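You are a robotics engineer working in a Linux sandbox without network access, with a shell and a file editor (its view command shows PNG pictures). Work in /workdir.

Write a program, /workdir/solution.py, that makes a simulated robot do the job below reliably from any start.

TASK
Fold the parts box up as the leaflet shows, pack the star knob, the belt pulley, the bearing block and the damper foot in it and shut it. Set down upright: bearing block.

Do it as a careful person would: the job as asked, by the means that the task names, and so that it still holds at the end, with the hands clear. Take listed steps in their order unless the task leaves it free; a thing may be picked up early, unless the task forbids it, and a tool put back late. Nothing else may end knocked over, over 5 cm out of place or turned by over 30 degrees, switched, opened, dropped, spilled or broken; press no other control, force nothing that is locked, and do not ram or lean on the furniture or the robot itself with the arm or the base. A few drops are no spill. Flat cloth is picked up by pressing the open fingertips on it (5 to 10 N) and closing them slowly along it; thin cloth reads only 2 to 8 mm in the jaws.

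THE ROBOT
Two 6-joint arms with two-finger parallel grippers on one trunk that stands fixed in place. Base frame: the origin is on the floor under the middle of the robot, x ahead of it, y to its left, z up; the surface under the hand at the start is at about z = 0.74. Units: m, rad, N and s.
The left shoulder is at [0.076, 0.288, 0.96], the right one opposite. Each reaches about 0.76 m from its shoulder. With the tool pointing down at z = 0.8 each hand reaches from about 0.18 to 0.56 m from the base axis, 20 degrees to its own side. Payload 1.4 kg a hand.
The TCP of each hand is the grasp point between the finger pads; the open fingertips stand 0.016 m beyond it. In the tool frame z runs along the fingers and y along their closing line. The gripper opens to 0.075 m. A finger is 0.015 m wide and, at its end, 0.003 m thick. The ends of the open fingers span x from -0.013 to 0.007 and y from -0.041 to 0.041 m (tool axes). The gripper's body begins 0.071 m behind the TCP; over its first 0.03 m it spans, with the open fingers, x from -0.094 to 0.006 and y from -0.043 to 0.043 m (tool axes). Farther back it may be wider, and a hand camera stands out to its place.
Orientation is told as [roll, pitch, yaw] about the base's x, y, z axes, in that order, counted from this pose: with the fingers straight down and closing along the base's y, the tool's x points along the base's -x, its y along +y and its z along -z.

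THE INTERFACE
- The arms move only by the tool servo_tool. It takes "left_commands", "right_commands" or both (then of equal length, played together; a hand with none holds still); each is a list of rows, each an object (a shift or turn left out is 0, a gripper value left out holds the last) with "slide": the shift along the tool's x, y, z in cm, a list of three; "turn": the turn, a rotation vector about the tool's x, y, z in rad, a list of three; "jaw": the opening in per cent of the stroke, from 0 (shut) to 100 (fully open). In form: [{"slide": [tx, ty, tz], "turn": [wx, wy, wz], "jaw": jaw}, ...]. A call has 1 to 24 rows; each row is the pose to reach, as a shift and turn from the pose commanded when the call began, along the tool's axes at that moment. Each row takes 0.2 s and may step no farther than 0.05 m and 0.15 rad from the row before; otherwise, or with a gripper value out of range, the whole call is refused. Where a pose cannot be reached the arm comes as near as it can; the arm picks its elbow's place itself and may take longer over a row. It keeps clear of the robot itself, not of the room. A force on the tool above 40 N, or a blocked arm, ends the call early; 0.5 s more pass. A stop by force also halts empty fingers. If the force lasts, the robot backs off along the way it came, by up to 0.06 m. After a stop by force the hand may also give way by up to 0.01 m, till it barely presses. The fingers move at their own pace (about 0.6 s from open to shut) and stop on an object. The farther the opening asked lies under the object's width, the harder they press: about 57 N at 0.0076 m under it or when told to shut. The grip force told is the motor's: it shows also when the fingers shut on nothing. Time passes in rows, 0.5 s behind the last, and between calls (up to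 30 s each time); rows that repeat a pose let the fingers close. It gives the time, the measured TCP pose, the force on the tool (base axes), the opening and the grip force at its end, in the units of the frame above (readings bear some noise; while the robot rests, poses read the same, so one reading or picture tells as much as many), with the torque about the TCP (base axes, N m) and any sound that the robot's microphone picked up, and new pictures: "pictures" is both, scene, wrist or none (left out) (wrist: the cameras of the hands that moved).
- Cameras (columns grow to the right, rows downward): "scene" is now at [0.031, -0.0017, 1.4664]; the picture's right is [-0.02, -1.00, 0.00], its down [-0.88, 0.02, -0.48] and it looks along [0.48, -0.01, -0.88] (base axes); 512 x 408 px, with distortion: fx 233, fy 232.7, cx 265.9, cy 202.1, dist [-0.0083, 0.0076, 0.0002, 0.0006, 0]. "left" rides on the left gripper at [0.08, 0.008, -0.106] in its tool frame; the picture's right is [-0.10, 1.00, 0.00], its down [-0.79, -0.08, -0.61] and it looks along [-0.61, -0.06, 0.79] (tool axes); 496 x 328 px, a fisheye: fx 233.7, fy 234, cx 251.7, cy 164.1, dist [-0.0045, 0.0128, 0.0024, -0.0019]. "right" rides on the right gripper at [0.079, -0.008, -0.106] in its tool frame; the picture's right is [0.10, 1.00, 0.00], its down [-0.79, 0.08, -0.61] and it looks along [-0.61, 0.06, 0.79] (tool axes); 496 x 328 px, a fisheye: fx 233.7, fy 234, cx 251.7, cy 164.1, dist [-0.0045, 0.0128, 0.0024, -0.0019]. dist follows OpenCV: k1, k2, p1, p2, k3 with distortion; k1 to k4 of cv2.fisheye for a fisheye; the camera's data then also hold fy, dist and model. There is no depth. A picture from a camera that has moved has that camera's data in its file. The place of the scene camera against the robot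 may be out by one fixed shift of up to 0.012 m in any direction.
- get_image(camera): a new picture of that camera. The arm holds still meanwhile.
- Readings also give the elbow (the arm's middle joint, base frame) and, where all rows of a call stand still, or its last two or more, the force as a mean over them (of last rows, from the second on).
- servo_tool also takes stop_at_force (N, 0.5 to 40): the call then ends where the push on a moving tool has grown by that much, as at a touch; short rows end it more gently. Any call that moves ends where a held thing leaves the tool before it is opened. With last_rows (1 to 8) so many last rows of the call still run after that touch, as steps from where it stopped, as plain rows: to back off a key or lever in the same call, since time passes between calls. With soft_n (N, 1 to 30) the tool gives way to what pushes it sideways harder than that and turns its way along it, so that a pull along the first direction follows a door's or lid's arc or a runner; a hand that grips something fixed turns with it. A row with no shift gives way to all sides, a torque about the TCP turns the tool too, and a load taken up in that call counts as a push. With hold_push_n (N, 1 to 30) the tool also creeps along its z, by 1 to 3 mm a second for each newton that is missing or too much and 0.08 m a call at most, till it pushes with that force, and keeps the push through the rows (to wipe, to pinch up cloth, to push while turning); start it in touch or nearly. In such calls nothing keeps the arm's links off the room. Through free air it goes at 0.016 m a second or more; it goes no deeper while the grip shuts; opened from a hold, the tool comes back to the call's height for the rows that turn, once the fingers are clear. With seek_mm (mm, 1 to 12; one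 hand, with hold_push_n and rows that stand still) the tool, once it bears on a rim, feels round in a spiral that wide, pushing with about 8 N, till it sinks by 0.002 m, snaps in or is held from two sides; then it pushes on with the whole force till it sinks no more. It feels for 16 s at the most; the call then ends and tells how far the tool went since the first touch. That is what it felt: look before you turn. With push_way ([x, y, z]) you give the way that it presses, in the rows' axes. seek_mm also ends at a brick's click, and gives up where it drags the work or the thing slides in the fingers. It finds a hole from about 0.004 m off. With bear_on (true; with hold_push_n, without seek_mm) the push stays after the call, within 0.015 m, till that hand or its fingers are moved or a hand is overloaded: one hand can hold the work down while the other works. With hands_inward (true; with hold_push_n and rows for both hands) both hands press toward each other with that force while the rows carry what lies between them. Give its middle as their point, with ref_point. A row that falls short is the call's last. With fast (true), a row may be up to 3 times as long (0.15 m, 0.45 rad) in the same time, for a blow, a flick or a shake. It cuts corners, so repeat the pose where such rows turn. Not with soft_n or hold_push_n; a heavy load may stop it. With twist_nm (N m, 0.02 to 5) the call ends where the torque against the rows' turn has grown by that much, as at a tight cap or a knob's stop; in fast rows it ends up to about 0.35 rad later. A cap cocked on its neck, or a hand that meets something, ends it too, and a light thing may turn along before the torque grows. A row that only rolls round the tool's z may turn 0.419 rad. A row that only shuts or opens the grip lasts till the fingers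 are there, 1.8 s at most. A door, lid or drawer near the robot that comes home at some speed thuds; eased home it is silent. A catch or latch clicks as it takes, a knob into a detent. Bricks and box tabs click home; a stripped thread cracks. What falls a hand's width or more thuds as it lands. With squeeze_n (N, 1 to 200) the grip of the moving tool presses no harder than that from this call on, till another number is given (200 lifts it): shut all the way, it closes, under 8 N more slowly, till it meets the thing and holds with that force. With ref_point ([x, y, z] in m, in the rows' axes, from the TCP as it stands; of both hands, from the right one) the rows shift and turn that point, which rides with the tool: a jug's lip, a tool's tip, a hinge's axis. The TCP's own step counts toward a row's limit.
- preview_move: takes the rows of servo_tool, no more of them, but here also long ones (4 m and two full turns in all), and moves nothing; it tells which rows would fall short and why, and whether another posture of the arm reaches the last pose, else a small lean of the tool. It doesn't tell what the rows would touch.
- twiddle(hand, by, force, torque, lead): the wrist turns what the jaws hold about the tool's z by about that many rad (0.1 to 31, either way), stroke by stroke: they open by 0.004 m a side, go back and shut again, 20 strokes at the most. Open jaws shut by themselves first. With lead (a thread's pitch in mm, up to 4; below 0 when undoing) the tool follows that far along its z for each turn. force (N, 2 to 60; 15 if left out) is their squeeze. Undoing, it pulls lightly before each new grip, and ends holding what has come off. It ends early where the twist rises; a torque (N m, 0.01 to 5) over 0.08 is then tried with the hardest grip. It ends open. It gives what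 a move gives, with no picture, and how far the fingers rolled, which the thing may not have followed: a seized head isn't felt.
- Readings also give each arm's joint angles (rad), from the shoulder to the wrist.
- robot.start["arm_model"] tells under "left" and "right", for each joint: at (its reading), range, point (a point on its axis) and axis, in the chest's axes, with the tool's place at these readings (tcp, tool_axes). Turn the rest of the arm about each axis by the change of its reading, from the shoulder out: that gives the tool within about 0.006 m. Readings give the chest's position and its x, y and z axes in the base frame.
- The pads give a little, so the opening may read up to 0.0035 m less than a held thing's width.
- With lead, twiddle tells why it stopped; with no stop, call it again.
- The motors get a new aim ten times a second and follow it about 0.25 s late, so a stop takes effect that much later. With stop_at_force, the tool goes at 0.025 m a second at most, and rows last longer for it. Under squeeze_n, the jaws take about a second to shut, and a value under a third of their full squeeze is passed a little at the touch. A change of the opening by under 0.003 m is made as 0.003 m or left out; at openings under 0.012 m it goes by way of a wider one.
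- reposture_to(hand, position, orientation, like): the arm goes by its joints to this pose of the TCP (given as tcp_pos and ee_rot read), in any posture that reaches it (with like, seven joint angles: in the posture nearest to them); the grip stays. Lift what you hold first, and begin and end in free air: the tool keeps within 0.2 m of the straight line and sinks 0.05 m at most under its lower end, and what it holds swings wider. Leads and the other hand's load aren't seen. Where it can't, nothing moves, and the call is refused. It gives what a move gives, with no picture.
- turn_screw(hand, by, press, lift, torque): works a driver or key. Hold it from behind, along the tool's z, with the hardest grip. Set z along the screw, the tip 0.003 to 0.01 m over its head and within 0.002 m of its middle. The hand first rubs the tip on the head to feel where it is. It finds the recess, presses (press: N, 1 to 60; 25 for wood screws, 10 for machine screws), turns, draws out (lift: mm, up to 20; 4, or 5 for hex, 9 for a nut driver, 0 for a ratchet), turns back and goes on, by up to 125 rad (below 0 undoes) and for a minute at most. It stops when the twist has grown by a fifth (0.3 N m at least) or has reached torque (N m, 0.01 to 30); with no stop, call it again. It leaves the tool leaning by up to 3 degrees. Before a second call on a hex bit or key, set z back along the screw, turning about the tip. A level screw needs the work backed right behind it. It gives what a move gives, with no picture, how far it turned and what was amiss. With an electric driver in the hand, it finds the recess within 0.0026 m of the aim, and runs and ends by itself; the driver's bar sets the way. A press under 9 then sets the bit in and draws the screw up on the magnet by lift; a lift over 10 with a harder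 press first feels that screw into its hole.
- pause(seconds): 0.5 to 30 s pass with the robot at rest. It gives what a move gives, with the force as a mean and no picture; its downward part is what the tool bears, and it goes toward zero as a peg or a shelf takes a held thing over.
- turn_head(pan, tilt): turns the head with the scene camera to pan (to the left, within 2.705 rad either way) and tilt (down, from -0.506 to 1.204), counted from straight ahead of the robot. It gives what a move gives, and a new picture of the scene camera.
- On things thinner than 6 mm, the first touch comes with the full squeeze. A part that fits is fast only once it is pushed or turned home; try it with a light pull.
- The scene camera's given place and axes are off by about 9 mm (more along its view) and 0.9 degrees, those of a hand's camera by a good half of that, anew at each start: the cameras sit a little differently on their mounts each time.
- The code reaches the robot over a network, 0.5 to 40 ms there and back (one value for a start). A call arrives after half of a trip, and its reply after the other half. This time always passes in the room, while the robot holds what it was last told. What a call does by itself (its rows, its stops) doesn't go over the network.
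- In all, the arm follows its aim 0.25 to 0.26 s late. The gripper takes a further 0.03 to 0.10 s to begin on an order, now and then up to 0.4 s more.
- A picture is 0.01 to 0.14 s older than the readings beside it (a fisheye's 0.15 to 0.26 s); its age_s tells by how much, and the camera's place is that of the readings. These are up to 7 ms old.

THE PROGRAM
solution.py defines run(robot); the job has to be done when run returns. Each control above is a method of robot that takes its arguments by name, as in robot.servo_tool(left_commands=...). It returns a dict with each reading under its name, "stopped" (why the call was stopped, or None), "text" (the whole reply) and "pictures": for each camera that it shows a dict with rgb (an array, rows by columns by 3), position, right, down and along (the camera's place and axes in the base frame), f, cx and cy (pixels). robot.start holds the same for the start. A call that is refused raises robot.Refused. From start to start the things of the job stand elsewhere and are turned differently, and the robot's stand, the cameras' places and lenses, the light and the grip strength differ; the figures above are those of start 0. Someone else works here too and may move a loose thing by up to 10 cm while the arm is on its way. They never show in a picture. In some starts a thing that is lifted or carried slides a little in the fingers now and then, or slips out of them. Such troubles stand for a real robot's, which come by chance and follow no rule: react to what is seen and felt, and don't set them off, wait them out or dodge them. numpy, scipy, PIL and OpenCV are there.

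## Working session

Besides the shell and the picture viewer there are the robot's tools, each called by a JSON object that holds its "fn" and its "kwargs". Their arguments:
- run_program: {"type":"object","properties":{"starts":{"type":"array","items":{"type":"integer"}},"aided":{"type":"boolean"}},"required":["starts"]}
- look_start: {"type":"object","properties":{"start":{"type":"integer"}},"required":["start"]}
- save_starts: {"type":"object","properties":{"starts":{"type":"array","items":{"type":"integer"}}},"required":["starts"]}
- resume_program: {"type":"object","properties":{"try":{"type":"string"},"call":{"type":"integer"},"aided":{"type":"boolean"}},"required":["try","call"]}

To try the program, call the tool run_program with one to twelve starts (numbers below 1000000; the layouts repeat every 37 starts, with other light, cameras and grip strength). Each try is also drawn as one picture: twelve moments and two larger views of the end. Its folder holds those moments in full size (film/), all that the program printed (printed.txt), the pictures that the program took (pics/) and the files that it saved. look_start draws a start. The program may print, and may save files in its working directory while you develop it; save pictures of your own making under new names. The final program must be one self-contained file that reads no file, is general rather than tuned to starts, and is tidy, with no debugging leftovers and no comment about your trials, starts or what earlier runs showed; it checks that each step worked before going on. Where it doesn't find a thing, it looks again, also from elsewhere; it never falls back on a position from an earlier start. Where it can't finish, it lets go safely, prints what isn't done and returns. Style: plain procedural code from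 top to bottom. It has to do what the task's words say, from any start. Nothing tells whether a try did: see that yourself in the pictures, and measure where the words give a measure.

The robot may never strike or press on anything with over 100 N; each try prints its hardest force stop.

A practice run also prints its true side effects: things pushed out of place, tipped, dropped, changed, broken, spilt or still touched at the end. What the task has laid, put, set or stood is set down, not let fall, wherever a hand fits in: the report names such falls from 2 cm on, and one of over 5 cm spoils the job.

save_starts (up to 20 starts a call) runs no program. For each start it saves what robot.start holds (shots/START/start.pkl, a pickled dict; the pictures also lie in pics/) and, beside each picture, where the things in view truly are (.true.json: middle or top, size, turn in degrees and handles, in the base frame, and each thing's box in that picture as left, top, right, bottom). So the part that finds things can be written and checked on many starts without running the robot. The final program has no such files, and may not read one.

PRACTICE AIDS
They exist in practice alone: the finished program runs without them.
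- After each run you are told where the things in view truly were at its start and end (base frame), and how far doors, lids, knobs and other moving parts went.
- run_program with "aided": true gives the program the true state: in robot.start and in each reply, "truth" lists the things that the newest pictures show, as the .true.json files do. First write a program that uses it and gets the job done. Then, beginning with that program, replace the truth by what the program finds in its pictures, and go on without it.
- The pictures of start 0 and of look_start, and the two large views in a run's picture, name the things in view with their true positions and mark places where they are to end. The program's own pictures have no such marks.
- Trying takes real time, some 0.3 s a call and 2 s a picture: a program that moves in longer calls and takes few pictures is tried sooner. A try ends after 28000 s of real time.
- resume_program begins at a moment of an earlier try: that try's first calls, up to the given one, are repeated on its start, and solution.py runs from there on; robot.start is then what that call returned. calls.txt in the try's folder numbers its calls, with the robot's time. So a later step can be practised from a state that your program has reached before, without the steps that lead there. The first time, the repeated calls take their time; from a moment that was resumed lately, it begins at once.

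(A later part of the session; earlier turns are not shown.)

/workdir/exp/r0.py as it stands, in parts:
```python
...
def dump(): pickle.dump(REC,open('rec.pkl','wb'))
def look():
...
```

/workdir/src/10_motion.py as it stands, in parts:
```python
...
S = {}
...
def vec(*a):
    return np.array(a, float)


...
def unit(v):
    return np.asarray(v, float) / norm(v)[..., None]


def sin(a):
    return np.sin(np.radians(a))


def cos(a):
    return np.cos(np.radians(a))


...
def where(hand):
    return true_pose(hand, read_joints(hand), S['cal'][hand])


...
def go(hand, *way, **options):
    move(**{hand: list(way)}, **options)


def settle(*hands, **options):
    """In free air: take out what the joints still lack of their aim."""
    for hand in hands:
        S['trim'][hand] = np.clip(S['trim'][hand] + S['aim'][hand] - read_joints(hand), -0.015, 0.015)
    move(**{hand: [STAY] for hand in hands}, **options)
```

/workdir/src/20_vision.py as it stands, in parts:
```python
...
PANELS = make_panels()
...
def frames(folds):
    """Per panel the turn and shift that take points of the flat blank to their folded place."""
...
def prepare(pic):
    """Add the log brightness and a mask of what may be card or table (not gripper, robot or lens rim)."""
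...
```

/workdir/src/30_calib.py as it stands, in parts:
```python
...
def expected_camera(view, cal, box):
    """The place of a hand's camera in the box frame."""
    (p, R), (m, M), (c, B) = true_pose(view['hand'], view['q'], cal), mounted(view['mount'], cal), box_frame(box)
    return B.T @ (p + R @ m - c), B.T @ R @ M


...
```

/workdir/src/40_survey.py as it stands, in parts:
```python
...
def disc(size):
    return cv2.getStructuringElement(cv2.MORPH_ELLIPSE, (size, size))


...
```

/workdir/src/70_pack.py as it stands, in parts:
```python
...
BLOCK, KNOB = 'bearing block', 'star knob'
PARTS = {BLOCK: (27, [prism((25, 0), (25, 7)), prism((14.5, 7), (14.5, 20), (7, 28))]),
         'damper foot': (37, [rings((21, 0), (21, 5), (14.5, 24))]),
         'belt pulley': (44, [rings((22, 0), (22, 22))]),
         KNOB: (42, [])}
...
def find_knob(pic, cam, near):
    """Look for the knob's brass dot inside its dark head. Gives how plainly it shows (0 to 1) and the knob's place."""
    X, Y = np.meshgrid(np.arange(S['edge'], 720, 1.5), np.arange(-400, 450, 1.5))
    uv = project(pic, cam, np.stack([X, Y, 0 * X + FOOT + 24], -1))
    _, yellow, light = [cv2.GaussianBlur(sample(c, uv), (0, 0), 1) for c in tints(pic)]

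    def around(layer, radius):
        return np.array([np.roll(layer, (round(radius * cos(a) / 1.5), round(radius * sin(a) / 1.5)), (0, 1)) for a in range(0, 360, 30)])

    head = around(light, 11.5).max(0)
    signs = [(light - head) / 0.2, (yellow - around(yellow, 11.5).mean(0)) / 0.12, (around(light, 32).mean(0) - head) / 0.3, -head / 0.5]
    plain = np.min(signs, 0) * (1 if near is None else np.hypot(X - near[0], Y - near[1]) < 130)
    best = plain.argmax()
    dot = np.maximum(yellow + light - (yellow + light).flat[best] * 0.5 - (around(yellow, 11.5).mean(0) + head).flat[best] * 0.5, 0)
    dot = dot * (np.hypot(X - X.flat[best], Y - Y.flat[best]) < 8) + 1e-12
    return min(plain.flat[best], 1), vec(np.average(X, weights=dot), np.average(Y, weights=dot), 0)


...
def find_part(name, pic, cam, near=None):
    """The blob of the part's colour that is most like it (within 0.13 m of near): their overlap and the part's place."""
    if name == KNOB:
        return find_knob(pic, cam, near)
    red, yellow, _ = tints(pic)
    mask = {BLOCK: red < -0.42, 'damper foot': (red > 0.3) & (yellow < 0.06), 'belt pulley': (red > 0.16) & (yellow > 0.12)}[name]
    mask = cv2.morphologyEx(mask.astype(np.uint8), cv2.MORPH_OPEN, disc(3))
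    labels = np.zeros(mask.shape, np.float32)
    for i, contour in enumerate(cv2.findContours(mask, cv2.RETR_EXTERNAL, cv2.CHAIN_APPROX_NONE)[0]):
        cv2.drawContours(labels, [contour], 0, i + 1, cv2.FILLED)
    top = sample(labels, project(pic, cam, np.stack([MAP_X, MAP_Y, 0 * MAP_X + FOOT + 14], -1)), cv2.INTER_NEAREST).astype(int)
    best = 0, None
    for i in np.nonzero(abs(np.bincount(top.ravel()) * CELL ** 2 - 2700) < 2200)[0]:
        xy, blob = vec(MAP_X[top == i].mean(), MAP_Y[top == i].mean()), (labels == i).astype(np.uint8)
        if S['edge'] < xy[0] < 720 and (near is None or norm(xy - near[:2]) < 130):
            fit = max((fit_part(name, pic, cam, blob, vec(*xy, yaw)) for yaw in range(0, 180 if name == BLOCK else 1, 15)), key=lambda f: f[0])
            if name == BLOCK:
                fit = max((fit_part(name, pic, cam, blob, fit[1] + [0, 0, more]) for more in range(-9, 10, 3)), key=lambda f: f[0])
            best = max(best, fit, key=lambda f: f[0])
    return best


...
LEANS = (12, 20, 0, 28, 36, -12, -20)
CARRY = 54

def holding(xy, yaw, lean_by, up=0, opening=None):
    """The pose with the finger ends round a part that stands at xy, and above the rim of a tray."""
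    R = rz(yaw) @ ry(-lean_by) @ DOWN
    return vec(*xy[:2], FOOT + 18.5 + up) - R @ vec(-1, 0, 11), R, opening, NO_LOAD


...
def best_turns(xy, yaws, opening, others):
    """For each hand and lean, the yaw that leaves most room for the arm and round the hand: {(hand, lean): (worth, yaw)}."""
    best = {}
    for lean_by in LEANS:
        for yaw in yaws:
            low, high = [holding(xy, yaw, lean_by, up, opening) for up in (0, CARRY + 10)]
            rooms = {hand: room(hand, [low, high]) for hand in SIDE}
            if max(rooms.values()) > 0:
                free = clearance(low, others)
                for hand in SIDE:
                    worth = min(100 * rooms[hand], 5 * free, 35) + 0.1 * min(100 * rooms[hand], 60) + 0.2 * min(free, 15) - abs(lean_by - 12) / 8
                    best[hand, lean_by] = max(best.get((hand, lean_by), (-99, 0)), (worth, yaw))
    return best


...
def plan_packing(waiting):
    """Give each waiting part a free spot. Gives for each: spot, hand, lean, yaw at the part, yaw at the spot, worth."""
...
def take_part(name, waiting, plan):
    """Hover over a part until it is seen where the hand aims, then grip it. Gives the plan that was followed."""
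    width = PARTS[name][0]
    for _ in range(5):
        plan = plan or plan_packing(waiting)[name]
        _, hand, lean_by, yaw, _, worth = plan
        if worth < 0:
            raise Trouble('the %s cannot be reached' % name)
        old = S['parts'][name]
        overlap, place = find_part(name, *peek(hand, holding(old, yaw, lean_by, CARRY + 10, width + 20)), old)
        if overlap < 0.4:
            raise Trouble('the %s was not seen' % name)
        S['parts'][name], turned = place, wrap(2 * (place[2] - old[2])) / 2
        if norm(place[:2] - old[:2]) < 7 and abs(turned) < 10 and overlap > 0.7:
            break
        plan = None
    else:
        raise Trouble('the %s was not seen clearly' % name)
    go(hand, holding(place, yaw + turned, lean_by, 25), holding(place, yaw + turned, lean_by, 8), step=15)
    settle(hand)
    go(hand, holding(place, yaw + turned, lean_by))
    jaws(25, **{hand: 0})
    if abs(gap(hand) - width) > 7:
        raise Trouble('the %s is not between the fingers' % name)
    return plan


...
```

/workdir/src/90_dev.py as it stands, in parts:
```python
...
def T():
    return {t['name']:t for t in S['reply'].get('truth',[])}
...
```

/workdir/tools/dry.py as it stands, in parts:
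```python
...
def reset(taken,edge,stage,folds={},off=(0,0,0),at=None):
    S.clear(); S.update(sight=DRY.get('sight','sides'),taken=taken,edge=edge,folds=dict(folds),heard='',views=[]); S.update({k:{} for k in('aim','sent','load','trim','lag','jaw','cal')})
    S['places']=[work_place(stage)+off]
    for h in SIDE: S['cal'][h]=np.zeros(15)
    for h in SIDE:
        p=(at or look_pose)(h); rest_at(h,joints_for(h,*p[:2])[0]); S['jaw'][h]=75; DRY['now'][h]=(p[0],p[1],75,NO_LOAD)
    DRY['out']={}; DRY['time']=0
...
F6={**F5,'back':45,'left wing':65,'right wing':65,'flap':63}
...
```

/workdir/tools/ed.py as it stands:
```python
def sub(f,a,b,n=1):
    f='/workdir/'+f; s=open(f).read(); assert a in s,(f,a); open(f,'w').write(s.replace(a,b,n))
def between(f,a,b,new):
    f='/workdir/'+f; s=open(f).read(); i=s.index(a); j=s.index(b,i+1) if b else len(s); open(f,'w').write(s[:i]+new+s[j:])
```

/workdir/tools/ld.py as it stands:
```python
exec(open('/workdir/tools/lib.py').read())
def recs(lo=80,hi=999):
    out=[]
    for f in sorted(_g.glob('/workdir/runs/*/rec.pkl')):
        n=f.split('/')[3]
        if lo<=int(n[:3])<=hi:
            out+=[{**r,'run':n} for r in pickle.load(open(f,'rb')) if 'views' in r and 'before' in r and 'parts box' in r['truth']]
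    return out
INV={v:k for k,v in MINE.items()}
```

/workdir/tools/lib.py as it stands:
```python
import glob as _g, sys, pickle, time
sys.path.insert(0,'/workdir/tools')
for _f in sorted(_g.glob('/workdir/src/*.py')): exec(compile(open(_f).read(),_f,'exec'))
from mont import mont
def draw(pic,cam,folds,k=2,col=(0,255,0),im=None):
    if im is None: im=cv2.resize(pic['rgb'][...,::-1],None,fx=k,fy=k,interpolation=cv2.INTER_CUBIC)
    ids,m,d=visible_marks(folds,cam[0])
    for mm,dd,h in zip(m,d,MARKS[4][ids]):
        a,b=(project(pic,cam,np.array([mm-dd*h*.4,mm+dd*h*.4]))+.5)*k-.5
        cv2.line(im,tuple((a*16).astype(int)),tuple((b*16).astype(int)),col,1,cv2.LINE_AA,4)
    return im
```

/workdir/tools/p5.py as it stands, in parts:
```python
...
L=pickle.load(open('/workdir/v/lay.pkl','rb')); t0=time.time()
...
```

```bash
cd /workdir && cat src/40_survey.py src/57_blank.py
```

```text
# ---------------------------------------------------------------- the table from above

CELL = 3.0
MAP_X, MAP_Y = np.meshgrid(np.arange(120, 860, CELL), np.arange(-420, 660, CELL), indexing='ij')


def outline_points(step):
    """Points along the outlines of all panels of the flat blank."""
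    sides = [(a, b) for _, _, _, o in PANELS.values() for a, b in zip(np.array(o), np.roll(o, -1, 0))]
    return np.vstack([np.linspace(a, b, int(norm(b - a) / step) + 1, endpoint=False) for a, b in sides])


def colours(rgb):
    """Redness, yellowness and brightness, all as logarithms."""
    r, g, b = np.moveaxis(np.log(rgb.astype(np.float32) + 3), -1, 0)
    return r - g, g - b, (r + g + b) / 3


def disc(size):
    return cv2.getStructuringElement(cv2.MORPH_ELLIPSE, (size, size))


def table_map(pic):
    """The scene picture laid onto the table: its colours, and where they are those of wood or card."""
    top = sample(cv2.GaussianBlur(pic['rgb'].astype(np.float32), (0, 0), 0.6),
                 project(pic, camera_of(pic), np.stack([MAP_X, MAP_Y, 0 * MAP_X + TABLE], -1)))
    red, yellow, light = colours(top)
    middle = (abs(MAP_X - 520) < 170) & (abs(MAP_Y - 100) < 150)
    red, yellow, light = [c - np.median(c[middle]) for c in (red, yellow, light)]
    wood = (abs(red) < 0.11) & (abs(yellow) < 0.2) & (light > -0.6)
    return red, yellow, light, cv2.morphologyEx(wood.astype(np.uint8), cv2.MORPH_OPEN, disc(3))


def find_table_edge(light):
    """The x of the table's near edge, or of where the robot's plate hides it."""
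    profile = np.median(light[:, (MAP_Y[0] > -200) & (MAP_Y[0] < 450)], axis=1)
    rise = profile[3:] - profile[:-3]
    steep = np.nonzero((rise > 0.2) & (MAP_X[3:, 0] < 400))[0]
    return MAP_X[steep[-1] + 1, 0] if len(steep) else 190.0


def find_blank(red, yellow, light, wood):
    """Match the flat blank's outline (card is yellower than wood) and creases. Gives its place and the match's lead."""
    inner = cv2.erode(wood, disc(5)).astype(np.float32)
    tint = (yellow - 1.5 * red) * inner
    tint = np.clip(tint - cv2.GaussianBlur(tint, (0, 0), 25) / (cv2.GaussianBlur(inner, (0, 0), 25) + 1e-3), -0.05, 0.05) * inner
    soft = cv2.GaussianBlur(light, (0, 0), 0.8)
    layers = np.dstack([tint, soft, inner])
    cell = lambda points: np.round((np.array(points)[..., 1::-1] + [195, 159]) / CELL * 16).astype(np.int32)
    shape, lines = np.zeros((107, 170), np.float32), np.zeros((2, 107, 170), np.float32)
    for _, _, _, outline in PANELS.values():
        cv2.fillPoly(shape, [cell(outline)], 1, shift=4)
    for _, kind, middle, way, half in zip(*MARKS):
        if kind != 'edge':
            cv2.line(lines[int(abs(way[1]) > 0.5)], *[tuple(cell(middle + way * half * s).tolist()) for s in (1, -1)], 1, 1, shift=4)
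    rim = cv2.GaussianBlur(shape, (0, 0), 1) - cv2.GaussianBlur(shape, (0, 0), 6)
    lines = [cv2.GaussianBlur(t, (0, 0), 0.9) for t in lines]
    X, Y = np.meshgrid(np.arange(-480, 480, CELL), np.arange(-510, 630, CELL), indexing='ij')
    found = []
    for yaw in np.arange(-180, 180, 2.5):
        spots = np.stack([X, Y], -1) @ rz(yaw)[:2, :2].T + [400, 170]
        t, s, ok = cv2.split(sample(layers, (spots - [MAP_X[0, 0], MAP_Y[0, 0]])[..., ::-1] / CELL))
        ridges = [cv2.blur(cv2.Sobel(s, cv2.CV_32F, 2 - 2 * i, 2 * i) * (ok > 0.99), (1 + 6 * i, 7 - 6 * i)) for i in (0, 1)]
        score = cv2.matchTemplate(t, rim, cv2.TM_CCORR)
        score += 0.5 * sum(cv2.matchTemplate(np.clip(r, -0.06, 0.06), line, cv2.TM_CCORR) for r, line in zip(ridges, lines))
        i, j = np.unravel_index(score.argmax(), score.shape)
        found.append((score.max(), vec(*spots[i + 53, j + 65], yaw)))
    score, place = max(found, key=lambda f: f[0])
    return place, score / max(s for s, p in found if abs(wrap(p[2] - place[2])) > 20)


def distance_from(mask):
    """Signed distance (mm) from a region of the map."""
    return (cv2.distanceTransform(1 - mask, cv2.DIST_L2, 5) - cv2.distanceTransform(mask, cv2.DIST_L2, 5)) * CELL


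def note_things(wood, shift):
    """File the distances from all things on the table and from the tall stand, and how far left the things on the right come."""
    things = cv2.morphologyEx(((wood == 0) & (MAP_X > S['edge'] + 12)).astype(np.uint8), cv2.MORPH_OPEN, disc(5))
    things = cv2.morphologyEx(things, cv2.MORPH_CLOSE, disc(9))
    things = cv2.warpAffine(things, np.c_[np.eye(2), shift[1::-1] / CELL], things.shape[::-1], borderMode=cv2.BORDER_REPLICATE)
    count, labels, sizes, _ = cv2.connectedComponentsWithStats(things)
    S['taken'], stand = -150.0, things * ((MAP_X > 420) & (MAP_Y > 150))
    for i in range(1, count):
        own = labels == i
        near = own & (MAP_X < 680)
        if sizes[i, cv2.CC_STAT_AREA] < 120:
            things[own] = stand[own] = 0
        elif near.any() and np.median(MAP_Y[near]) < S['places'][-1][1] - 80:
            S['taken'] = max(S['taken'], MAP_Y[near].max())
    S['clear'], S['stand'] = distance_from(things), distance_from(stand)


def plan_path(start, goal):
    """Places on the way of the flat blank from start to goal that keep it on the table and clear of other things."""
    turned = wrap(goal[2] - start[2])
    yaws = start[2] + turned * np.linspace(0, 1, int(max(abs(turned) / 8, norm(goal[:2] - start[:2]) / 25, 2)) + 1)
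    grid = np.stack(np.meshgrid(np.arange(250, 511, 10.0), np.arange(0, 351, 10.0)), -1).reshape(-1, 2)
    outline, apart = outline_points(30), norm(grid[:, None] - grid) ** 2
    cost, steps = norm(grid - start[:2]) ** 2, []
    for yaw in yaws[1:-1]:
        clear = on_map(S['clear'], grid[:, None] + outline @ rz(yaw)[:2, :2].T).min(1) - 15
        cost = cost + 20 * np.minimum(clear, 0) ** 2 + 20 * np.minimum(grid[:, 0] - S['edge'] - 70, 0) ** 2
        steps.append((cost[:, None] + apart).argmin(0))
        cost = (cost[:, None] + apart).min(0)
    path, cell = [goal], norm(grid - goal[:2]).argmin()
    for yaw, step in zip(yaws[-2:0:-1], steps[::-1]):
        cell = step[cell]
        path.insert(0, vec(*grid[cell], yaw))
    path[-1] = vec(*goal[:2], yaws[-1])
    return [start] + path


# ---------------------------------------------------------------- the flat blank
# Views for calibration, told for the right hand: point looked at, tilt to the front, tilt outward, turn, distance.
VIEWS = (((0, 20), 0, 22, 90, 245), ((20, 70), 25, 10, 90, 225), ((50, -40), 15, 28, 45, 215), ((20, 0), 0, 42, 90, 235),
         ((20, -50), 0, 28, 170, 215), ((30, 130), 22, 40, 70, 235), ((60, -20), -10, 5, 90, 205), ((0, 40), 12, -8, 125, 215))


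def survey():
    """With the arms out of the way, find the blank, the table's edge and the things around in the head camera's picture."""
    park(*SIDE)
    best = None
    for pan, tilt in ((0.2, 1.05), (0.4, 1.15), (0.05, 0.95)):
        layers = table_map(call('turn_head', pan=pan, tilt=tilt)['pictures']['scene'])
        place, lead = find_blank(*layers)
        if best is None or lead > best[0]:
            best = lead, place, layers, (pan, tilt)
        if lead > 1.25:
            break
    _, place, layers, S['gaze'] = best
    S['places'].append(place.copy())
    S['edge'] = find_table_edge(layers[2])
    note_things(layers[3], np.zeros(2))
    return place, layers[3]


def toward_shoulder(hand, point, by):
    """A turn in the base frame that tilts the hand toward its own shoulder."""
    return turn(np.cross(UP, unit((SHOULDER[hand] - point) * [1, 1, 0])) * np.radians(by))


def view_pose(hand, number):
    (x, y), tilt, out, yaw, distance = VIEWS[number]
    s, (c, B) = -SIDE[hand], here()
    R = rz(-90) @ sided(s, rx(tilt) @ ry(out) @ rz(yaw))
    return easiest(hand, [watching((s * x, y, 0), B.T @ toward_shoulder(hand, c, by) @ R, distance) for by in (0, 8, 16, 24, -8, -16)], lambda p: [p])


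def snap(*hands):
    """Pictures of the hands' cameras, taken at rest."""
    move(**{hand: [STAY, STAY] for hand in hands}, pictures='wrist')
    return [view_of(hand, prepare(S['reply']['pictures'][hand])) for hand in hands]


def sight_blank(hand, number):
    """Take one view of the flat blank and add it to the calibration. Tells whether the blank was recognised."""
    p = view_pose(hand, number)
    if room(hand, [p]) < 0.16 or p[0][2] < TABLE + 55:
        return False
    try:
        travel(100, **{hand: p})
    except Halted:
        let_go()
        return False
    view, = snap(hand)
    note_fingertips(view)
    cam = expected_camera(view, S['cal'][hand], S['places'][-1])
    sure = sum(v['hand'] == hand for v in S['views']) >= 3 and S['views'][-1]['place'] == len(S['places']) - 1
    fit = view['fit'] = fit_view(view['pic'], cam, {}, 6, (5, 1)) if sure else {'count': 0, 'share': 0}
    if fit['count'] < 25 or fit['share'] < 0.65:
        fit = view['fit'] = fit_view(view['pic'], shift_search(view['pic'], cam, {}, 60), {}, 10, (20, 4))
        if fit['count'] < 25 or fit['share'] < 0.55:
            return False
        if sure and norm(fit['cam'][0] - cam[0]) > 20:
            S['places'].append(S['places'][-1].copy())
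    keep_view(view)
    calibrate()
    return True


def study_blank(hand, wanted):
    """Have one hand look at the blank until it has the wanted number of good views."""
    park(OTHER[hand])
    good = 0
    for number in range(len(VIEWS)):
        good += sight_blank(hand, number)
        if good == wanted or number - good > 2:
            break
    return good


def locate_blank():
    """Find the blank and learn both arms' errors roughly."""
    for _ in range(3):
        S['views'].clear()
        place, wood = survey()
        if study_blank('left', 3) >= 2 and study_blank('right', 3) >= 2:
            shift = np.clip(S['places'][-1] - place, -30, 30)
            note_things(wood, shift)
            S['edge'], S['gaze shift'] = S['edge'] + shift[0], vec(*shift[:2], 0)
            return
    raise Trouble('the blank was not found')


def pressing_turn(hand, point):
    """A turn of the hand for pressing on a point of the table, and the room that it leaves the arm."""
    def poses(R):
        return [(point + UP * z - R[:, 2] * 16, R) for z in (0, 60)]

    turns = [toward_shoulder(hand, point, by) @ rx(-SIDE[hand] * out) @ DOWN for by, out in ((0, 24), (0, 33), (12, 24), (10, 33), (24, 16), (36, 8))]
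    R = easiest(hand, turns, poses)
    return R, room(hand, poses(R))


def pressing(hand, points):
    """Poses for shut fingertips that come down on the first point, draw what lies there along the others, and rise."""
    def press(i, up, F):
        R = blend(first, last, i / end)
        at = R @ corner(R @ DOWN)
        return points[i] + up * UP - at, R, 0, np.r_[F, np.cross(at, F)]

    first, last, end, down = pressing_turn(hand, points[0])[0], pressing_turn(hand, points[-1])[0], len(points) - 1, -9 * UP
    pushes = [5.5 * (b - a) / max(norm(b - a), 5) + down for a, b in zip(points, points[1:])]
    points = [*points[:-1], points[-1] + (pushes[-1] - down) * 0.6]
    return [press(0, 12, 0 * UP), press(0, 0, 0 * UP), press(0, 0, down), press(0, 0, pushes[0]), *[press(i + 1, 0, F) for i, F in enumerate(pushes)],
            press(end, 0, down), press(end, 0, 0 * UP), press(end, 60, 0 * UP)]


def drag_blank(path):
    """Press on two small panels of the blank (on large ones the fingers slip) and draw it along the places of a path, as far as they reach."""
    spots = [vec(x * s, y, 3) for x, y in ((108, -96), (108, 93), (98, 192), (118, 0)) for s in (1, -1)]
    tracks = [np.array([c + B @ at for c, B in map(box_frame, path)]) for at in spots]
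    rooms = {hand: np.array([[pressing_turn(hand, p)[1] * (p[0] > S['edge'] + 20) for p in track] for track in tracks]) for hand in SIDE}

    def reach(pair):
        apart, least = tracks[pair[0]] - tracks[pair[1]], np.minimum(rooms['left'][pair[0]], rooms['right'][pair[1]])
        ample, tight = [int(np.cumprod((least > need) & (apart[:, 1] > 110) & (norm(apart) > 180)).sum()) for need in (0.17, 0.08)]
        return (ample if ample > 1 else min(tight, 3)), ample > 1, apart[:, 1].mean()

    pair = max([(a, b) for a in range(8) for b in range(8)], key=lambda pair: (reach(pair)[0] * (1 if max(pair) < 6 else 0.5), reach(pair)))
    count = reach(pair)[0]
    if count < 2:
        raise Trouble('the blank cannot be reached with both hands')
    ways = {hand: pressing(hand, tracks[i][:count]) for hand, i in zip(('left', 'right'), pair)}
    travel(70, **{hand: way[0] for hand, way in ways.items()})
    move(**ways, step=12)
    S['places'].append(path[count - 1])


def flat_place():
    """The work place for the flat blank, shifted a little where something stands in the way."""
    shifts = [vec(x, y, yaw) for x in (0, 10) for y in (0, 10) for yaw in (0, -3, -6)]
    clear = [on_map(S['clear'], (c + np.insert(outline_points(30), 2, 0, 1) @ B.T)[None]).min() for c, B in map(box_frame, work_place('flat') + shifts)]
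    return work_place('flat') + shifts[np.argmax(np.minimum(clear, 10) - np.abs(shifts) @ [0.2, 0.2, 1])]


def place_blank():
    """Draw the blank to where both hands can work on it, and calibrate the arms there."""
    for _ in range(7):
        goal = flat_place()
        if norm(S['places'][-1][:2] - goal[:2]) < 10 and abs(wrap(S['places'][-1][2] - goal[2])) < 4:
            break
        try:
            drag_blank(plan_path(S['places'][-1], goal))
        except Halted:
            let_go()
            locate_blank()
        if not study_blank('left', 2):
            locate_blank()
    rough = len(S['views'])
    if study_blank('right', 8) < 5 or study_blank('left', 8) < 5:
        raise Trouble('the arms could not be calibrated on the blank')
    del S['views'][:rough]
    calibrate()
```

```bash
cd /workdir && for f in runs/0[89]*/trace.txt runs/10*/trace.txt; do awk -v f=$(echo $f|cut -d/ -f2) '/ see /{n=$3" "$4; e=$6 $7 $8} /jaws<take_part/{getline l; split(l,a," "); printf "%s %s %s %s %s %s -> %s %s\n", f,n,e,$3,$5,$6,a[6],a[7]}' $f; done | sort -k2,3 | cut -c1-110
```

```text
082_start10 bearing block [2.5-6. L[261,-30,17] F-2,-1,-0 g29 -> g29 
082_start22 bearing block [0.1-4.2] L[152,-84,17] F0,0,-0 g29 -> g29 
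097_start59 bearing block [-0.3-2.2]-1 L[149,-86,17] F-1,-1,0 g29 -> g29 
098_start69 bearing block [-6.5-0.7]1 R[206,-25,17] F0,1,0 g29 -> g29 
099_start63 bearing block [2.8-6. L[321,95,17] F0,0,2 g29 -> g29 
100_start39 bearing block [-6.3-5.8]-2 L[179,-89,17] F2,1,4 g29 -> g29 
101_start47 bearing block [2.4-8.3] L[263,-47,17] F0,-1,-0 g29 -> g29 
082_start10 belt pulley [5.6-4.3] L[200,80,17] F1,2,4 g43 -> g43 
082_start22 belt pulley [-0.3-2.5] L[184,-203,18] F-1,-1,-1 g43 -> g43 
097_start59 belt pulley [-2.5-0.8] R[180,-157,17] F0,0,1 g43 -> g43 
098_start69 belt pulley [-8.12.3] R[213,-148,17] F0,0,-0 g43 -> g43 
099_start63 belt pulley [1.5-3.2] L[203,56,17] F3,1,2 g43 -> g43 
100_start39 belt pulley [-11.52.7] R[186,-214,18] F0,-1,-0 g43 -> g43 
101_start47 belt pulley [5.3-3.5] L[197,64,17] F-2,-1,3 g43 -> g43 
082_start10 damper foot [3.3-1.7] L[185,-20,17] F3,2,1 g40 -> g40 
082_start22 damper foot [1.1-8.1] L[226,-108,17] F0,1,-1 g40 -> g40 
097_start59 damper foot [0.6-4.9] L[221,-110,17] F2,1,0 g40 -> g40 
098_start69 damper foot [-7.3-0.6] R[270,-58,17] F0,0,1 g41 -> g41 
098_start69 damper foot [-8.0.2] R[268,-64,17] F-1,0,6 g39 -> g20 STOP
098_start69 damper foot [-8.0.] R[269,-61,17] F-1,0,6 g39 -> g22 STOP
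099_start63 damper foot [3.4-5. L[298,27,17] F-3,-2,0 g41 -> g41 
100_start39 damper foot [-4.9-11.2] L[249,-121,17] F0,0,2 g41 -> g41 
101_start47 damper foot [3.6-1.6] L[184,-36,17] F0,-1,1 g40 -> g40 
082_start10 star knob [2.9-8. L[276,68,17] F0,-1,1 g43 -> g43 
082_start22 star knob [-0.7-1.3] L[114,-179,18] F1,0,3 g43 -> g43 
097_start59 star knob [-2.4-0.2] L[114,-183,18] F1,0,2 g43 -> g43 
098_start69 star knob [-0.92.6] L[154,-105,17] F4,3,2 g43 -> g43 
099_start63 star knob [4.3-4.9] L[228,128,17] F1,2,2 g43 -> g43 
100_start39 star knob [-2.81.7] L[126,-174,18] F-1,0,1 g40 -> g40 
101_start47 star knob [5.4-5. L[270,55,17] F0,0,0 g43 -> g43 
```

```bash
cd /workdir && head -30 tools/p4.py tools/p5.py tools/p6.py
```

```text
==> tools/p4.py <==
exec(open('/workdir/tools/lib.py').read())
L=pickle.load(open('/workdir/v/lay.pkl','rb')); n='star knob'; out=[]; R=[]
for s in range(37):
    pic=pickle.load(open(f'shots/{s}/start.pkl','rb'))['pictures']['scene']; S['edge']=170.
    o,p=find_part(n,pic,camera_of(pic)); c=vec(*L[s]['T'][n]['centre'])*1000; out.append(f'{o:.1f}'+('' if norm(p[:2]-c[:2])<35 else 'x'))
print(*out)
for run in sorted(_g.glob('runs/081_*/rec.pkl')+_g.glob('runs/075_*/rec.pkl')):
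    rec=pickle.load(open(run,'rb')); st=[r for r in rec if 'state' in r]
    if not st: continue
    lay=int(run.split('start')[1].split('/')[0])%37; S.update(st[0]['state']); c=vec(*L[lay]['T'][n]['centre'])*1000+[*S['err'][:2],0]
    pic=[r for r in rec if r['tag']=='scene'][0]['pic']; o,p=find_part(n,pic,camera_of(pic)); print(f'{o:.1f}',np.round(p[:2]-c[:2]),end=' ')
    for r in st[::6]:
        for v in r['views']:
            cam=hand_camera(v); u=project(v['pic'],cam,c)
            if not(20<u[0]<476 and 20<u[1]<230): continue
            o,p=find_part(n,v['pic'],cam,c); R.append(f'{o:.1f}{np.round(p[:2]-c[:2]).astype(int).tolist()}{norm(c-cam[0])/100:.0f}')
print(); print(*R)

==> tools/p5.py <==
import sys; sys.argv=sys.argv[:1]
src=open('/workdir/tools/dry.py').read().replace("if __name__=='__main__'","if 0"); exec(src.replace("BODY=","BODY2=").replace("[BODY]","[BODY2]").replace("p+BODY@","p+BODY2@").replace("def grid","def grid2"))
L=pickle.load(open('/workdir/v/lay.pkl','rb')); t0=time.time()
for s in range(37):
    l=L[s]; reset(l['ym'],l['edge'],'shut',F6); S['packed']={}
    S['parts']={n:vec(*vec(*l['T'][n]['centre'][:2])*1000,l['T'][n]['yaw']) for n in PARTS}
    P=plan_packing(list(PARTS)); 
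    if min(p[-1] for p in P.values())<30 or s<2: print(s,S['places'][-1][:2].astype(int),*[f'{n[:3]}:{p[0]}{p[1][0]} {p[2]} {p[3]:.0f} {p[4]:.0f} ={p[5]:.0f}' for n,p in P.items()])
print(time.time()-t0)

==> tools/p6.py <==
exec(open('/workdir/tools/p5.py').read().split('for s in range')[0])
for s in range(37):
    l=L[s]; out=[]; t=l['T'].get('order tray'); ym=max(l['T'][n]['centre'][1] for n in PARTS)*1000+52
    for off in ((0,0,0),(20,30,0),(0,30,10),(30,-20,5)):
        reset(ym,l['edge'],'wings',F6,off); S['packed']={}
        S['parts']={n:vec(*vec(*l['T'][n]['centre'][:2])*1000,l['T'][n]['yaw']) for n in PARTS}
        P=plan_packing(list(PARTS)); n=min(P,key=lambda n:P[n][-1]); out.append(f'{n[:3]}{P[n][1][0]}{P[n][2]}={P[n][-1]:.0f}')
        if P[n][-1]>=25: break
    if len(out)>1: print(s,*out,end='; ')
```

```bash
cd /workdir && cat > /tmp/p.py <<'EOF'
exec(open('/workdir/tools/p5.py').read().split('for s in range')[0])
o=[]
for s in range(37):
    l=L[s]; ym=max(l['T'][n]['centre'][1] for n in PARTS)*1000+52
    reset(ym,l['edge'],'wings',F6); S['packed']={}
    S['parts']={n:vec(*vec(*l['T'][n]['centre'][:2])*1000,l['T'][n]['yaw']) for n in PARTS}
    P=plan_packing(list(PARTS)); n=min(P,key=lambda n:P[n][-1])
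    if P[n][-1]<28: o.append(f'{s}:{n[:3]}{P[n][1][0]}{P[n][2]}={P[n][-1]:.0f}')
print(*o)
EOF
python /tmp/p.py
cat > /tmp/e.py <<'EOF'
exec(open('/workdir/tools/ed.py').read())
f='src/70_pack.py'
sub(f,"np.arange(S['edge'], 720, 1.5)","np.arange(S['edge'] - 30, 720, 1.5)")
sub(f,"if S['edge'] < xy[0] < 720","if S['edge'] - 30 < xy[0] < 720")
sub(f,"CARRY = 54","CARRY = 59")
sub(f,'''that stands at xy, and above the rim of a tray."""''','''that stands at xy."""''')
sub(f,"FOOT + 18.5 + up","FOOT + 13.5 + up")
sub(f,"for up in (0, CARRY + 10)]","for up in (2, CARRY + 10)]")
sub(f,'''    go(hand, holding(place, yaw + turned, lean_by, 25), holding(place, yaw + turned, lean_by, 8), step=15)
    settle(hand)
    go(hand, holding(place, yaw + turned, lean_by))
''','''    go(hand, *[holding(place, yaw + turned, lean_by, up) for up in (30, 13)], step=15)
    settle(hand)
    go(hand, *[holding(place, yaw + turned, lean_by, up, width + wider) for up, wider in ((6, 20), (6, 12), (6, 12), (0, 12))])
''')
sub(f,"'damper foot': (37,","'damper foot': (41,")
sub(f,"BLOCK: (27,","BLOCK: (28,")
EOF
python /tmp/e.py; python /tmp/p.py
```

```text
6:bear36=21 16:bear-20=10 26:bear36=24
2:belr-20=24 6:bear36=21 16:bear-20=10 26:beal36=22
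```

```bash
cd /workdir; cat tools/mont.py; cat > /tmp/v.py <<'EOF'
exec(open('/workdir/tools/ld.py').read())
R=recs(93,102)
print(len(R))
for i,r in enumerate(R):
    if r['run'] in('093_start63','099_start63'): print(i,r['run'],r['calls'],r['tag'],len(r['views']))
sel=[r for r in R if r['run'] in('093_start63','099_start63')]
def m(rs,f):
    rows=[np.hstack([v['pic']['rgb'][...,::-1] for v in r['views'][:2]]) for r in rs]
    cv2.imwrite(f,np.vstack([np.hstack(rows[i:i+2]) for i in range(0,len(rows)-1,2)]))
m([sel[i] for i in (2,4,-11,-9,-8,-7)],'/workdir/v/a.png')
m([sel[i] for i in (-5,-4,-3,-1)],'/workdir/v/b.png')
EOF
python /tmp/v.py
```

```text
import sys, cv2, numpy as np
def mont(files, out, cols=3, scale=1.0, labels=None, crop=None):
    ims=[]
    for i,f in enumerate(files):
        im=cv2.imread(f) if isinstance(f,str) else f
        if crop: im=im[crop[1]:crop[3],crop[0]:crop[2]]
        im=cv2.resize(im,None,fx=scale,fy=scale,interpolation=cv2.INTER_CUBIC if scale>1 else cv2.INTER_AREA)
        lab=labels[i] if labels else (f[-28:] if isinstance(f,str) else '')
        cv2.putText(im,str(lab),(3,12),cv2.FONT_HERSHEY_SIMPLEX,0.4,(0,255,255),1)
        ims.append(im)
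    h=max(i.shape[0] for i in ims); w=max(i.shape[1] for i in ims)
    rows=(len(ims)+cols-1)//cols
    M=np.zeros((rows*h,cols*w,3),np.uint8)
    for k,im in enumerate(ims):
        M[(k//cols)*h:(k//cols)*h+im.shape[0],(k%cols)*w:(k%cols)*w+im.shape[1]]=im
    cv2.imwrite(out,M)
if __name__=='__main__':
    mont(sys.argv[4:],sys.argv[1],int(sys.argv[2]),float(sys.argv[3]))
120
32 093_start63 59 None 2
33 093_start63 70 right side's crease 2
34 093_start63 81 left side's crease 2
35 093_start63 90 left side 2
36 093_start63 99 right side 2
37 093_start63 109 right front ear 2
38 093_start63 119 right front ear 2
39 093_start63 129 right front ear 2
79 099_start63 101 right side 2
80 099_start63 112 right front ear 2
81 099_start63 123 left front ear 2
82 099_start63 138 front crease 2
83 099_start63 158 front wall 2
84 099_start63 174 left back ear 2
85 099_start63 189 right back ear 2
86 099_start63 236 lid 4
87 099_start63 308 pack 4
88 099_start63 320 shut 4
89 099_start63 349 shut 2
```

View /workdir/v/a.png

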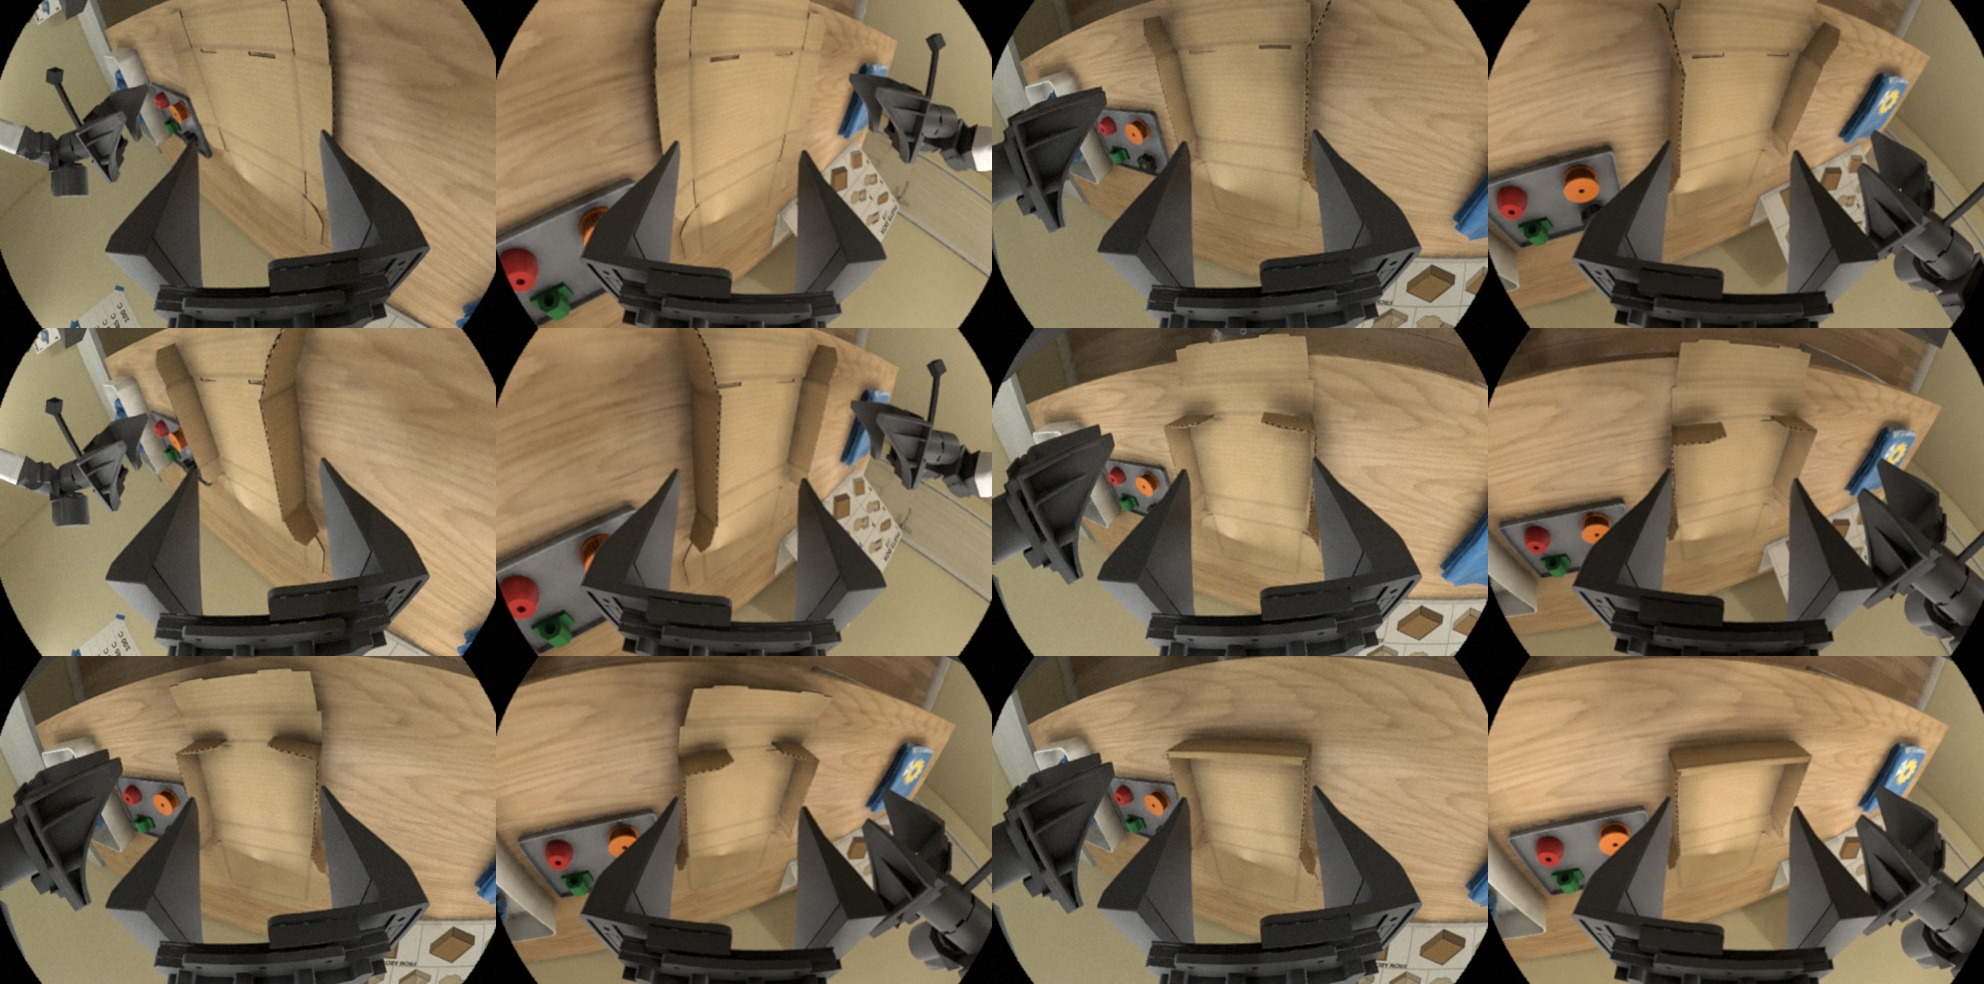

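View /workdir/v/b.png

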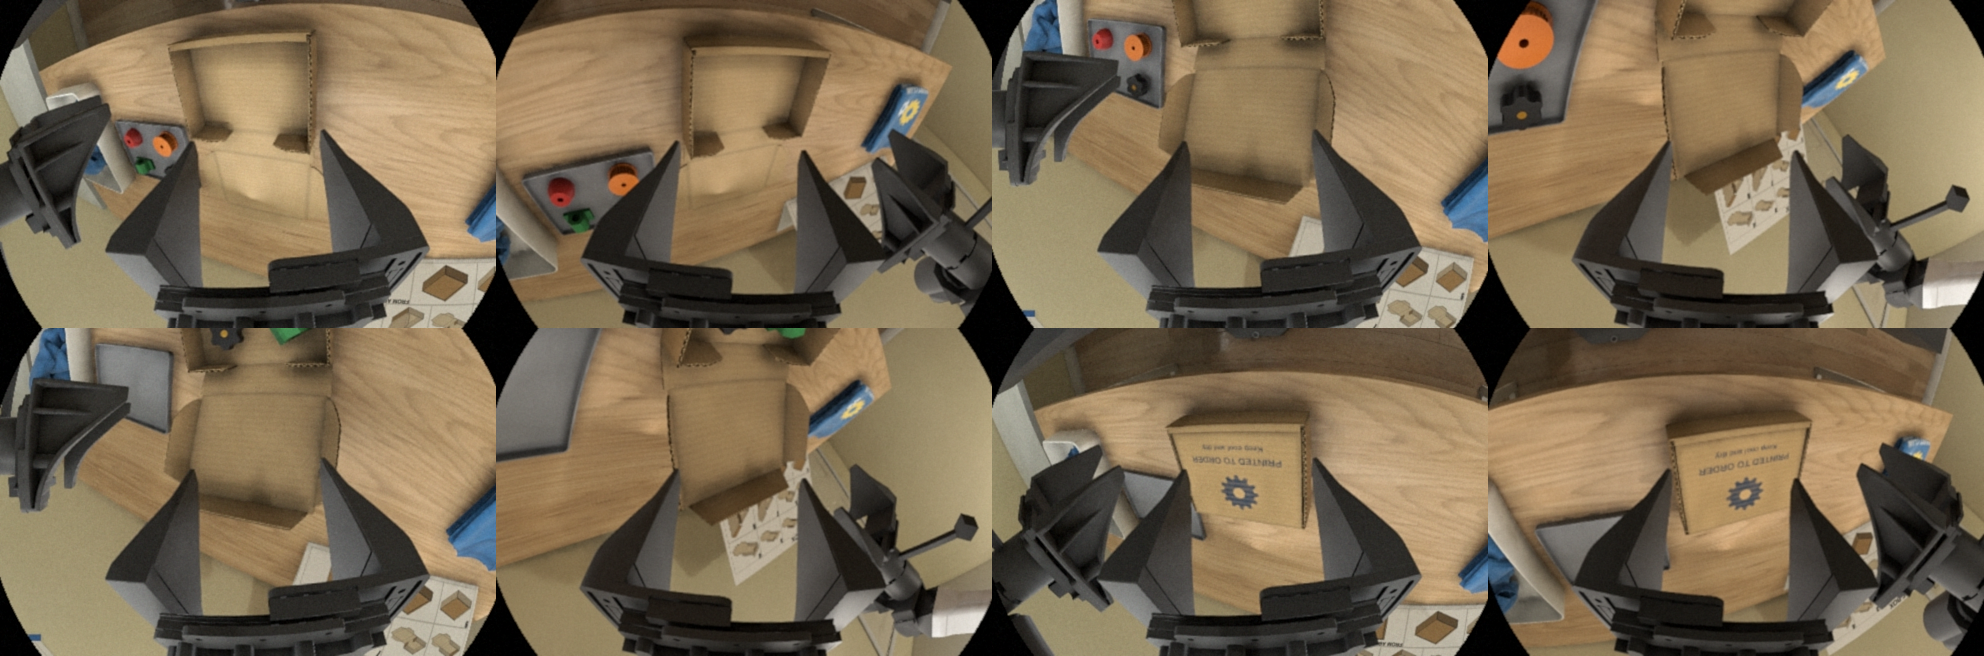

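```bash
cd /workdir
cat > tools/w0.py <<'EOF'
exec(open('/workdir/tools/ld.py').read())
def make_slabs():
    slabs=[]
    for name,(_,_,_,outline) in PANELS.items():
        hinges=[(vec(*p[1]),vec(*p[2])) for n,p in PANELS.items() if name in (n,p[0]) and p[0]]
        for part in ([0,1,10,11],[2,3,4,5],[6,7,8,9]) if name=='inner' else [slice(None)]:
            o=np.array(outline,float)[part]; planes=[(0,0,1,3,0),(0,0,-1,0,0)]
            for a,b in zip(o,np.roll(o,-1,0)):
                n=unit(b-a)[::-1]*[1,-1]
                planes.append((*n,0,n@a,not any(abs((a-h)@w)+abs((b-h)@w)<.1 for h,w in hinges)))
            slabs.append((name,(planes+planes[:2])[:8]))
    return [n for n,_ in slabs],np.array([p for _,p in slabs],np.float32)
SLABS=make_slabs()
def cast(rays,eye,placed):
    names,planes=SLABS
    n=np.array([p[:,:3]@placed[k][0].T for k,p in zip(names,planes)],np.float32)
    ahead=(planes[...,3]+np.einsum('spi,si->sp',n,np.array([placed[k][1]-eye for k in names]))).astype(np.float32)
    D=n@rays.T.astype(np.float32)+np.float32(1e-9); t=ahead[...,None]/D
    enter=np.where(D<0,t,0); near=enter.max(1); near[near>np.where(D<0,1e9,t).min(1)]=1e9
    s=near.argmin(0); i=np.arange(len(rays)); f=enter[s,:,i].argmax(1)
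    return near[s,i],s,f,n[s,f],planes[s,f,4]
def rays_of(pic,cam):
    u,v=np.meshgrid(np.arange(496),np.arange(328)); a,b=(u-pic['cx'])/pic['f'],(v-pic['cy'])/pic['fy']; d=np.hypot(a,b)+1e-9; t=d.copy(); k=pic['dist']
    for _ in range(4): t2=t*t; t=d/(1+t2*(k[0]+t2*(k[1]+t2*(k[2]+t2*k[3]))))
    return np.stack([np.sin(t)*a/d,np.sin(t)*b/d,np.cos(t)],-1)@cam[1].T
def tcam(r,v): return expected_camera(v,r['state']['cal'][v['hand']],r['state']['places'][-1])
if __name__=='__main__':
    R=recs(93,102); out=[]
    for r in R[::2]:
        for v in r['views']:
            pic=prepare(v['pic']); cam=tcam(r,v); rays=rays_of(pic,cam)[::2,::2]; sh=rays.shape[:2]
            d,s,f,n,cut=cast(rays.reshape(-1,3),cam[0],frames(r['state']['folds']))
            lab=np.where(d<1e8,s*8+f+1,0).reshape(sh).astype(np.uint8); L=pic['light'][::2,::2]; free=pic['free'][::2,::2]>0
            ring=(cv2.dilate((lab>0).astype(np.uint8),disc(15))>0)&(cv2.dilate((lab>0).astype(np.uint8),disc(5))==0)&free
            tab=np.median(L[ring])
            for k in np.unique(lab)[1:]:
                m=(cv2.erode((lab==k).astype(np.uint8),np.ones((3,3),np.uint8))>0)&free
                if m.sum()>8: out.append((r['run'],r['tag'],SLABS[0][(k-1)//8],(k-1)%8,n[m.ravel()][0],np.median(L[m])-tab))
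    pickle.dump(out,open('/workdir/v/shade.pkl','wb'))
    import collections; G=collections.defaultdict(list)
    for run,tag,name,f,n,b in out: G[name,f,round(n[2]*4)/4].append(b)
    for k in sorted(G):
        if len(G[k])>3: print(k[0],k[1],k[2],len(G[k]),'%.2f %.2f %.2f'%tuple(np.percentile(G[k],[10,50,90])))
EOF
time python tools/w0.py
```

```text
back 0 0.75 32 -0.12 0.02 0.29
back 0 1.0 100 0.11 0.20 0.35
flap 0 -0.5 8 -0.84 -0.76 -0.67
flap 0 -0.25 24 -0.75 -0.66 -0.39
flap 0 1.0 96 0.05 0.13 0.27
floor 0 1.0 132 -0.08 0.20 0.33
front 0 1.0 82 0.06 0.15 0.32
front 1 0.0 17 -0.77 -0.49 -0.38
inner 0 1.0 82 0.06 0.17 0.35
left back ear 0 0.0 65 -0.79 -0.50 -0.31
left back ear 0 1.0 24 -0.03 0.12 0.20
left back ear 1 0.0 13 -0.50 -0.31 -0.24
left front ear 0 0.0 23 -0.56 -0.38 -0.21
left front ear 0 1.0 24 0.12 0.19 0.33
left front ear 1 0.0 15 -0.54 -0.45 -0.37
left side 0 0.0 51 -0.62 -0.38 -0.20
left side 0 1.0 24 0.06 0.16 0.24
left side 1 0.0 26 -0.50 -0.33 -0.25
left wing 0 0.25 8 -0.80 -0.54 -0.15
left wing 0 0.5 24 -0.60 -0.27 -0.01
left wing 0 1.0 100 0.02 0.14 0.32
lid 0 0.5 8 -0.11 0.02 0.14
lid 0 0.75 24 -0.05 0.03 0.24
lid 0 1.0 100 0.07 0.17 0.30
lid 1 1.0 4 0.26 0.30 0.36
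right back ear 0 0.0 62 -0.81 -0.50 -0.22
right back ear 0 0.25 6 -0.41 -0.32 -0.07
right back ear 0 1.0 24 0.09 0.18 0.30
right back ear 1 0.0 17 -0.74 -0.57 -0.27
right front ear 0 0.0 20 -0.39 -0.24 -0.08
right front ear 0 1.0 24 0.04 0.20 0.35
right front ear 1 0.0 27 -0.89 -0.52 -0.38
right side 0 0.0 48 -0.58 -0.31 -0.10
right side 0 0.25 6 -0.32 -0.20 -0.02
right side 0 1.0 24 0.06 0.13 0.26
right side 1 0.0 29 -0.73 -0.49 -0.27
right wing 0 0.25 25 -0.74 -0.26 -0.10
right wing 0 1.0 100 0.04 0.16 0.27
rim 0 1.0 81 0.01 0.14 0.28
rim 1 1.0 38 0.07 0.18 0.31
real	0m6.981s
user	0m12.129s
sys	0m1.246s
```

```bash
cd /workdir && cat > /tmp/v.py <<'EOF'
exec(open('/workdir/tools/w0.py').read().split("if __name__")[0])
R=[r for r in recs(93,102) if r['run'] in('093_start63','099_start63')]
ims=[]
for r,k,box in ((R[2],0,(160,0,360,150)),(R[-8],1,(160,10,360,160)),(R[-7],0,(160,40,360,190)),(R[-4],1,(140,40,340,190)),(R[-1],1,(150,70,350,220))):
    v=r['views'][k]; pic=prepare(v['pic']); cam=tcam(r,v); x0,y0,x1,y1=box
    rays=cv2.resize(rays_of(pic,cam)[y0:y1,x0:x1],None,fx=3,fy=3)
    d,s,f,n,cut=cast(rays.reshape(-1,3),cam[0],frames(r['state']['folds']))
    b=np.where(d<1e8,np.where(cut>0,-0.65,0.15-0.57*(1-n[:,2])),0).reshape(rays.shape[:2]); b=cv2.GaussianBlur(b,(0,0),2.4)
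    L=cv2.resize(pic['light'][y0:y1,x0:x1],None,fx=3,fy=3,interpolation=cv2.INTER_CUBIC); L=L-np.median(L)
    ims.append(np.clip(np.hstack([L,b])*170+180,0,255).astype(np.uint8))
cv2.imwrite('/workdir/v/a.png',np.vstack(ims[:3])); cv2.imwrite('/workdir/v/b.png',np.vstack(ims[3:]))
EOF
python /tmp/v.py
```

```text
(no output)
```

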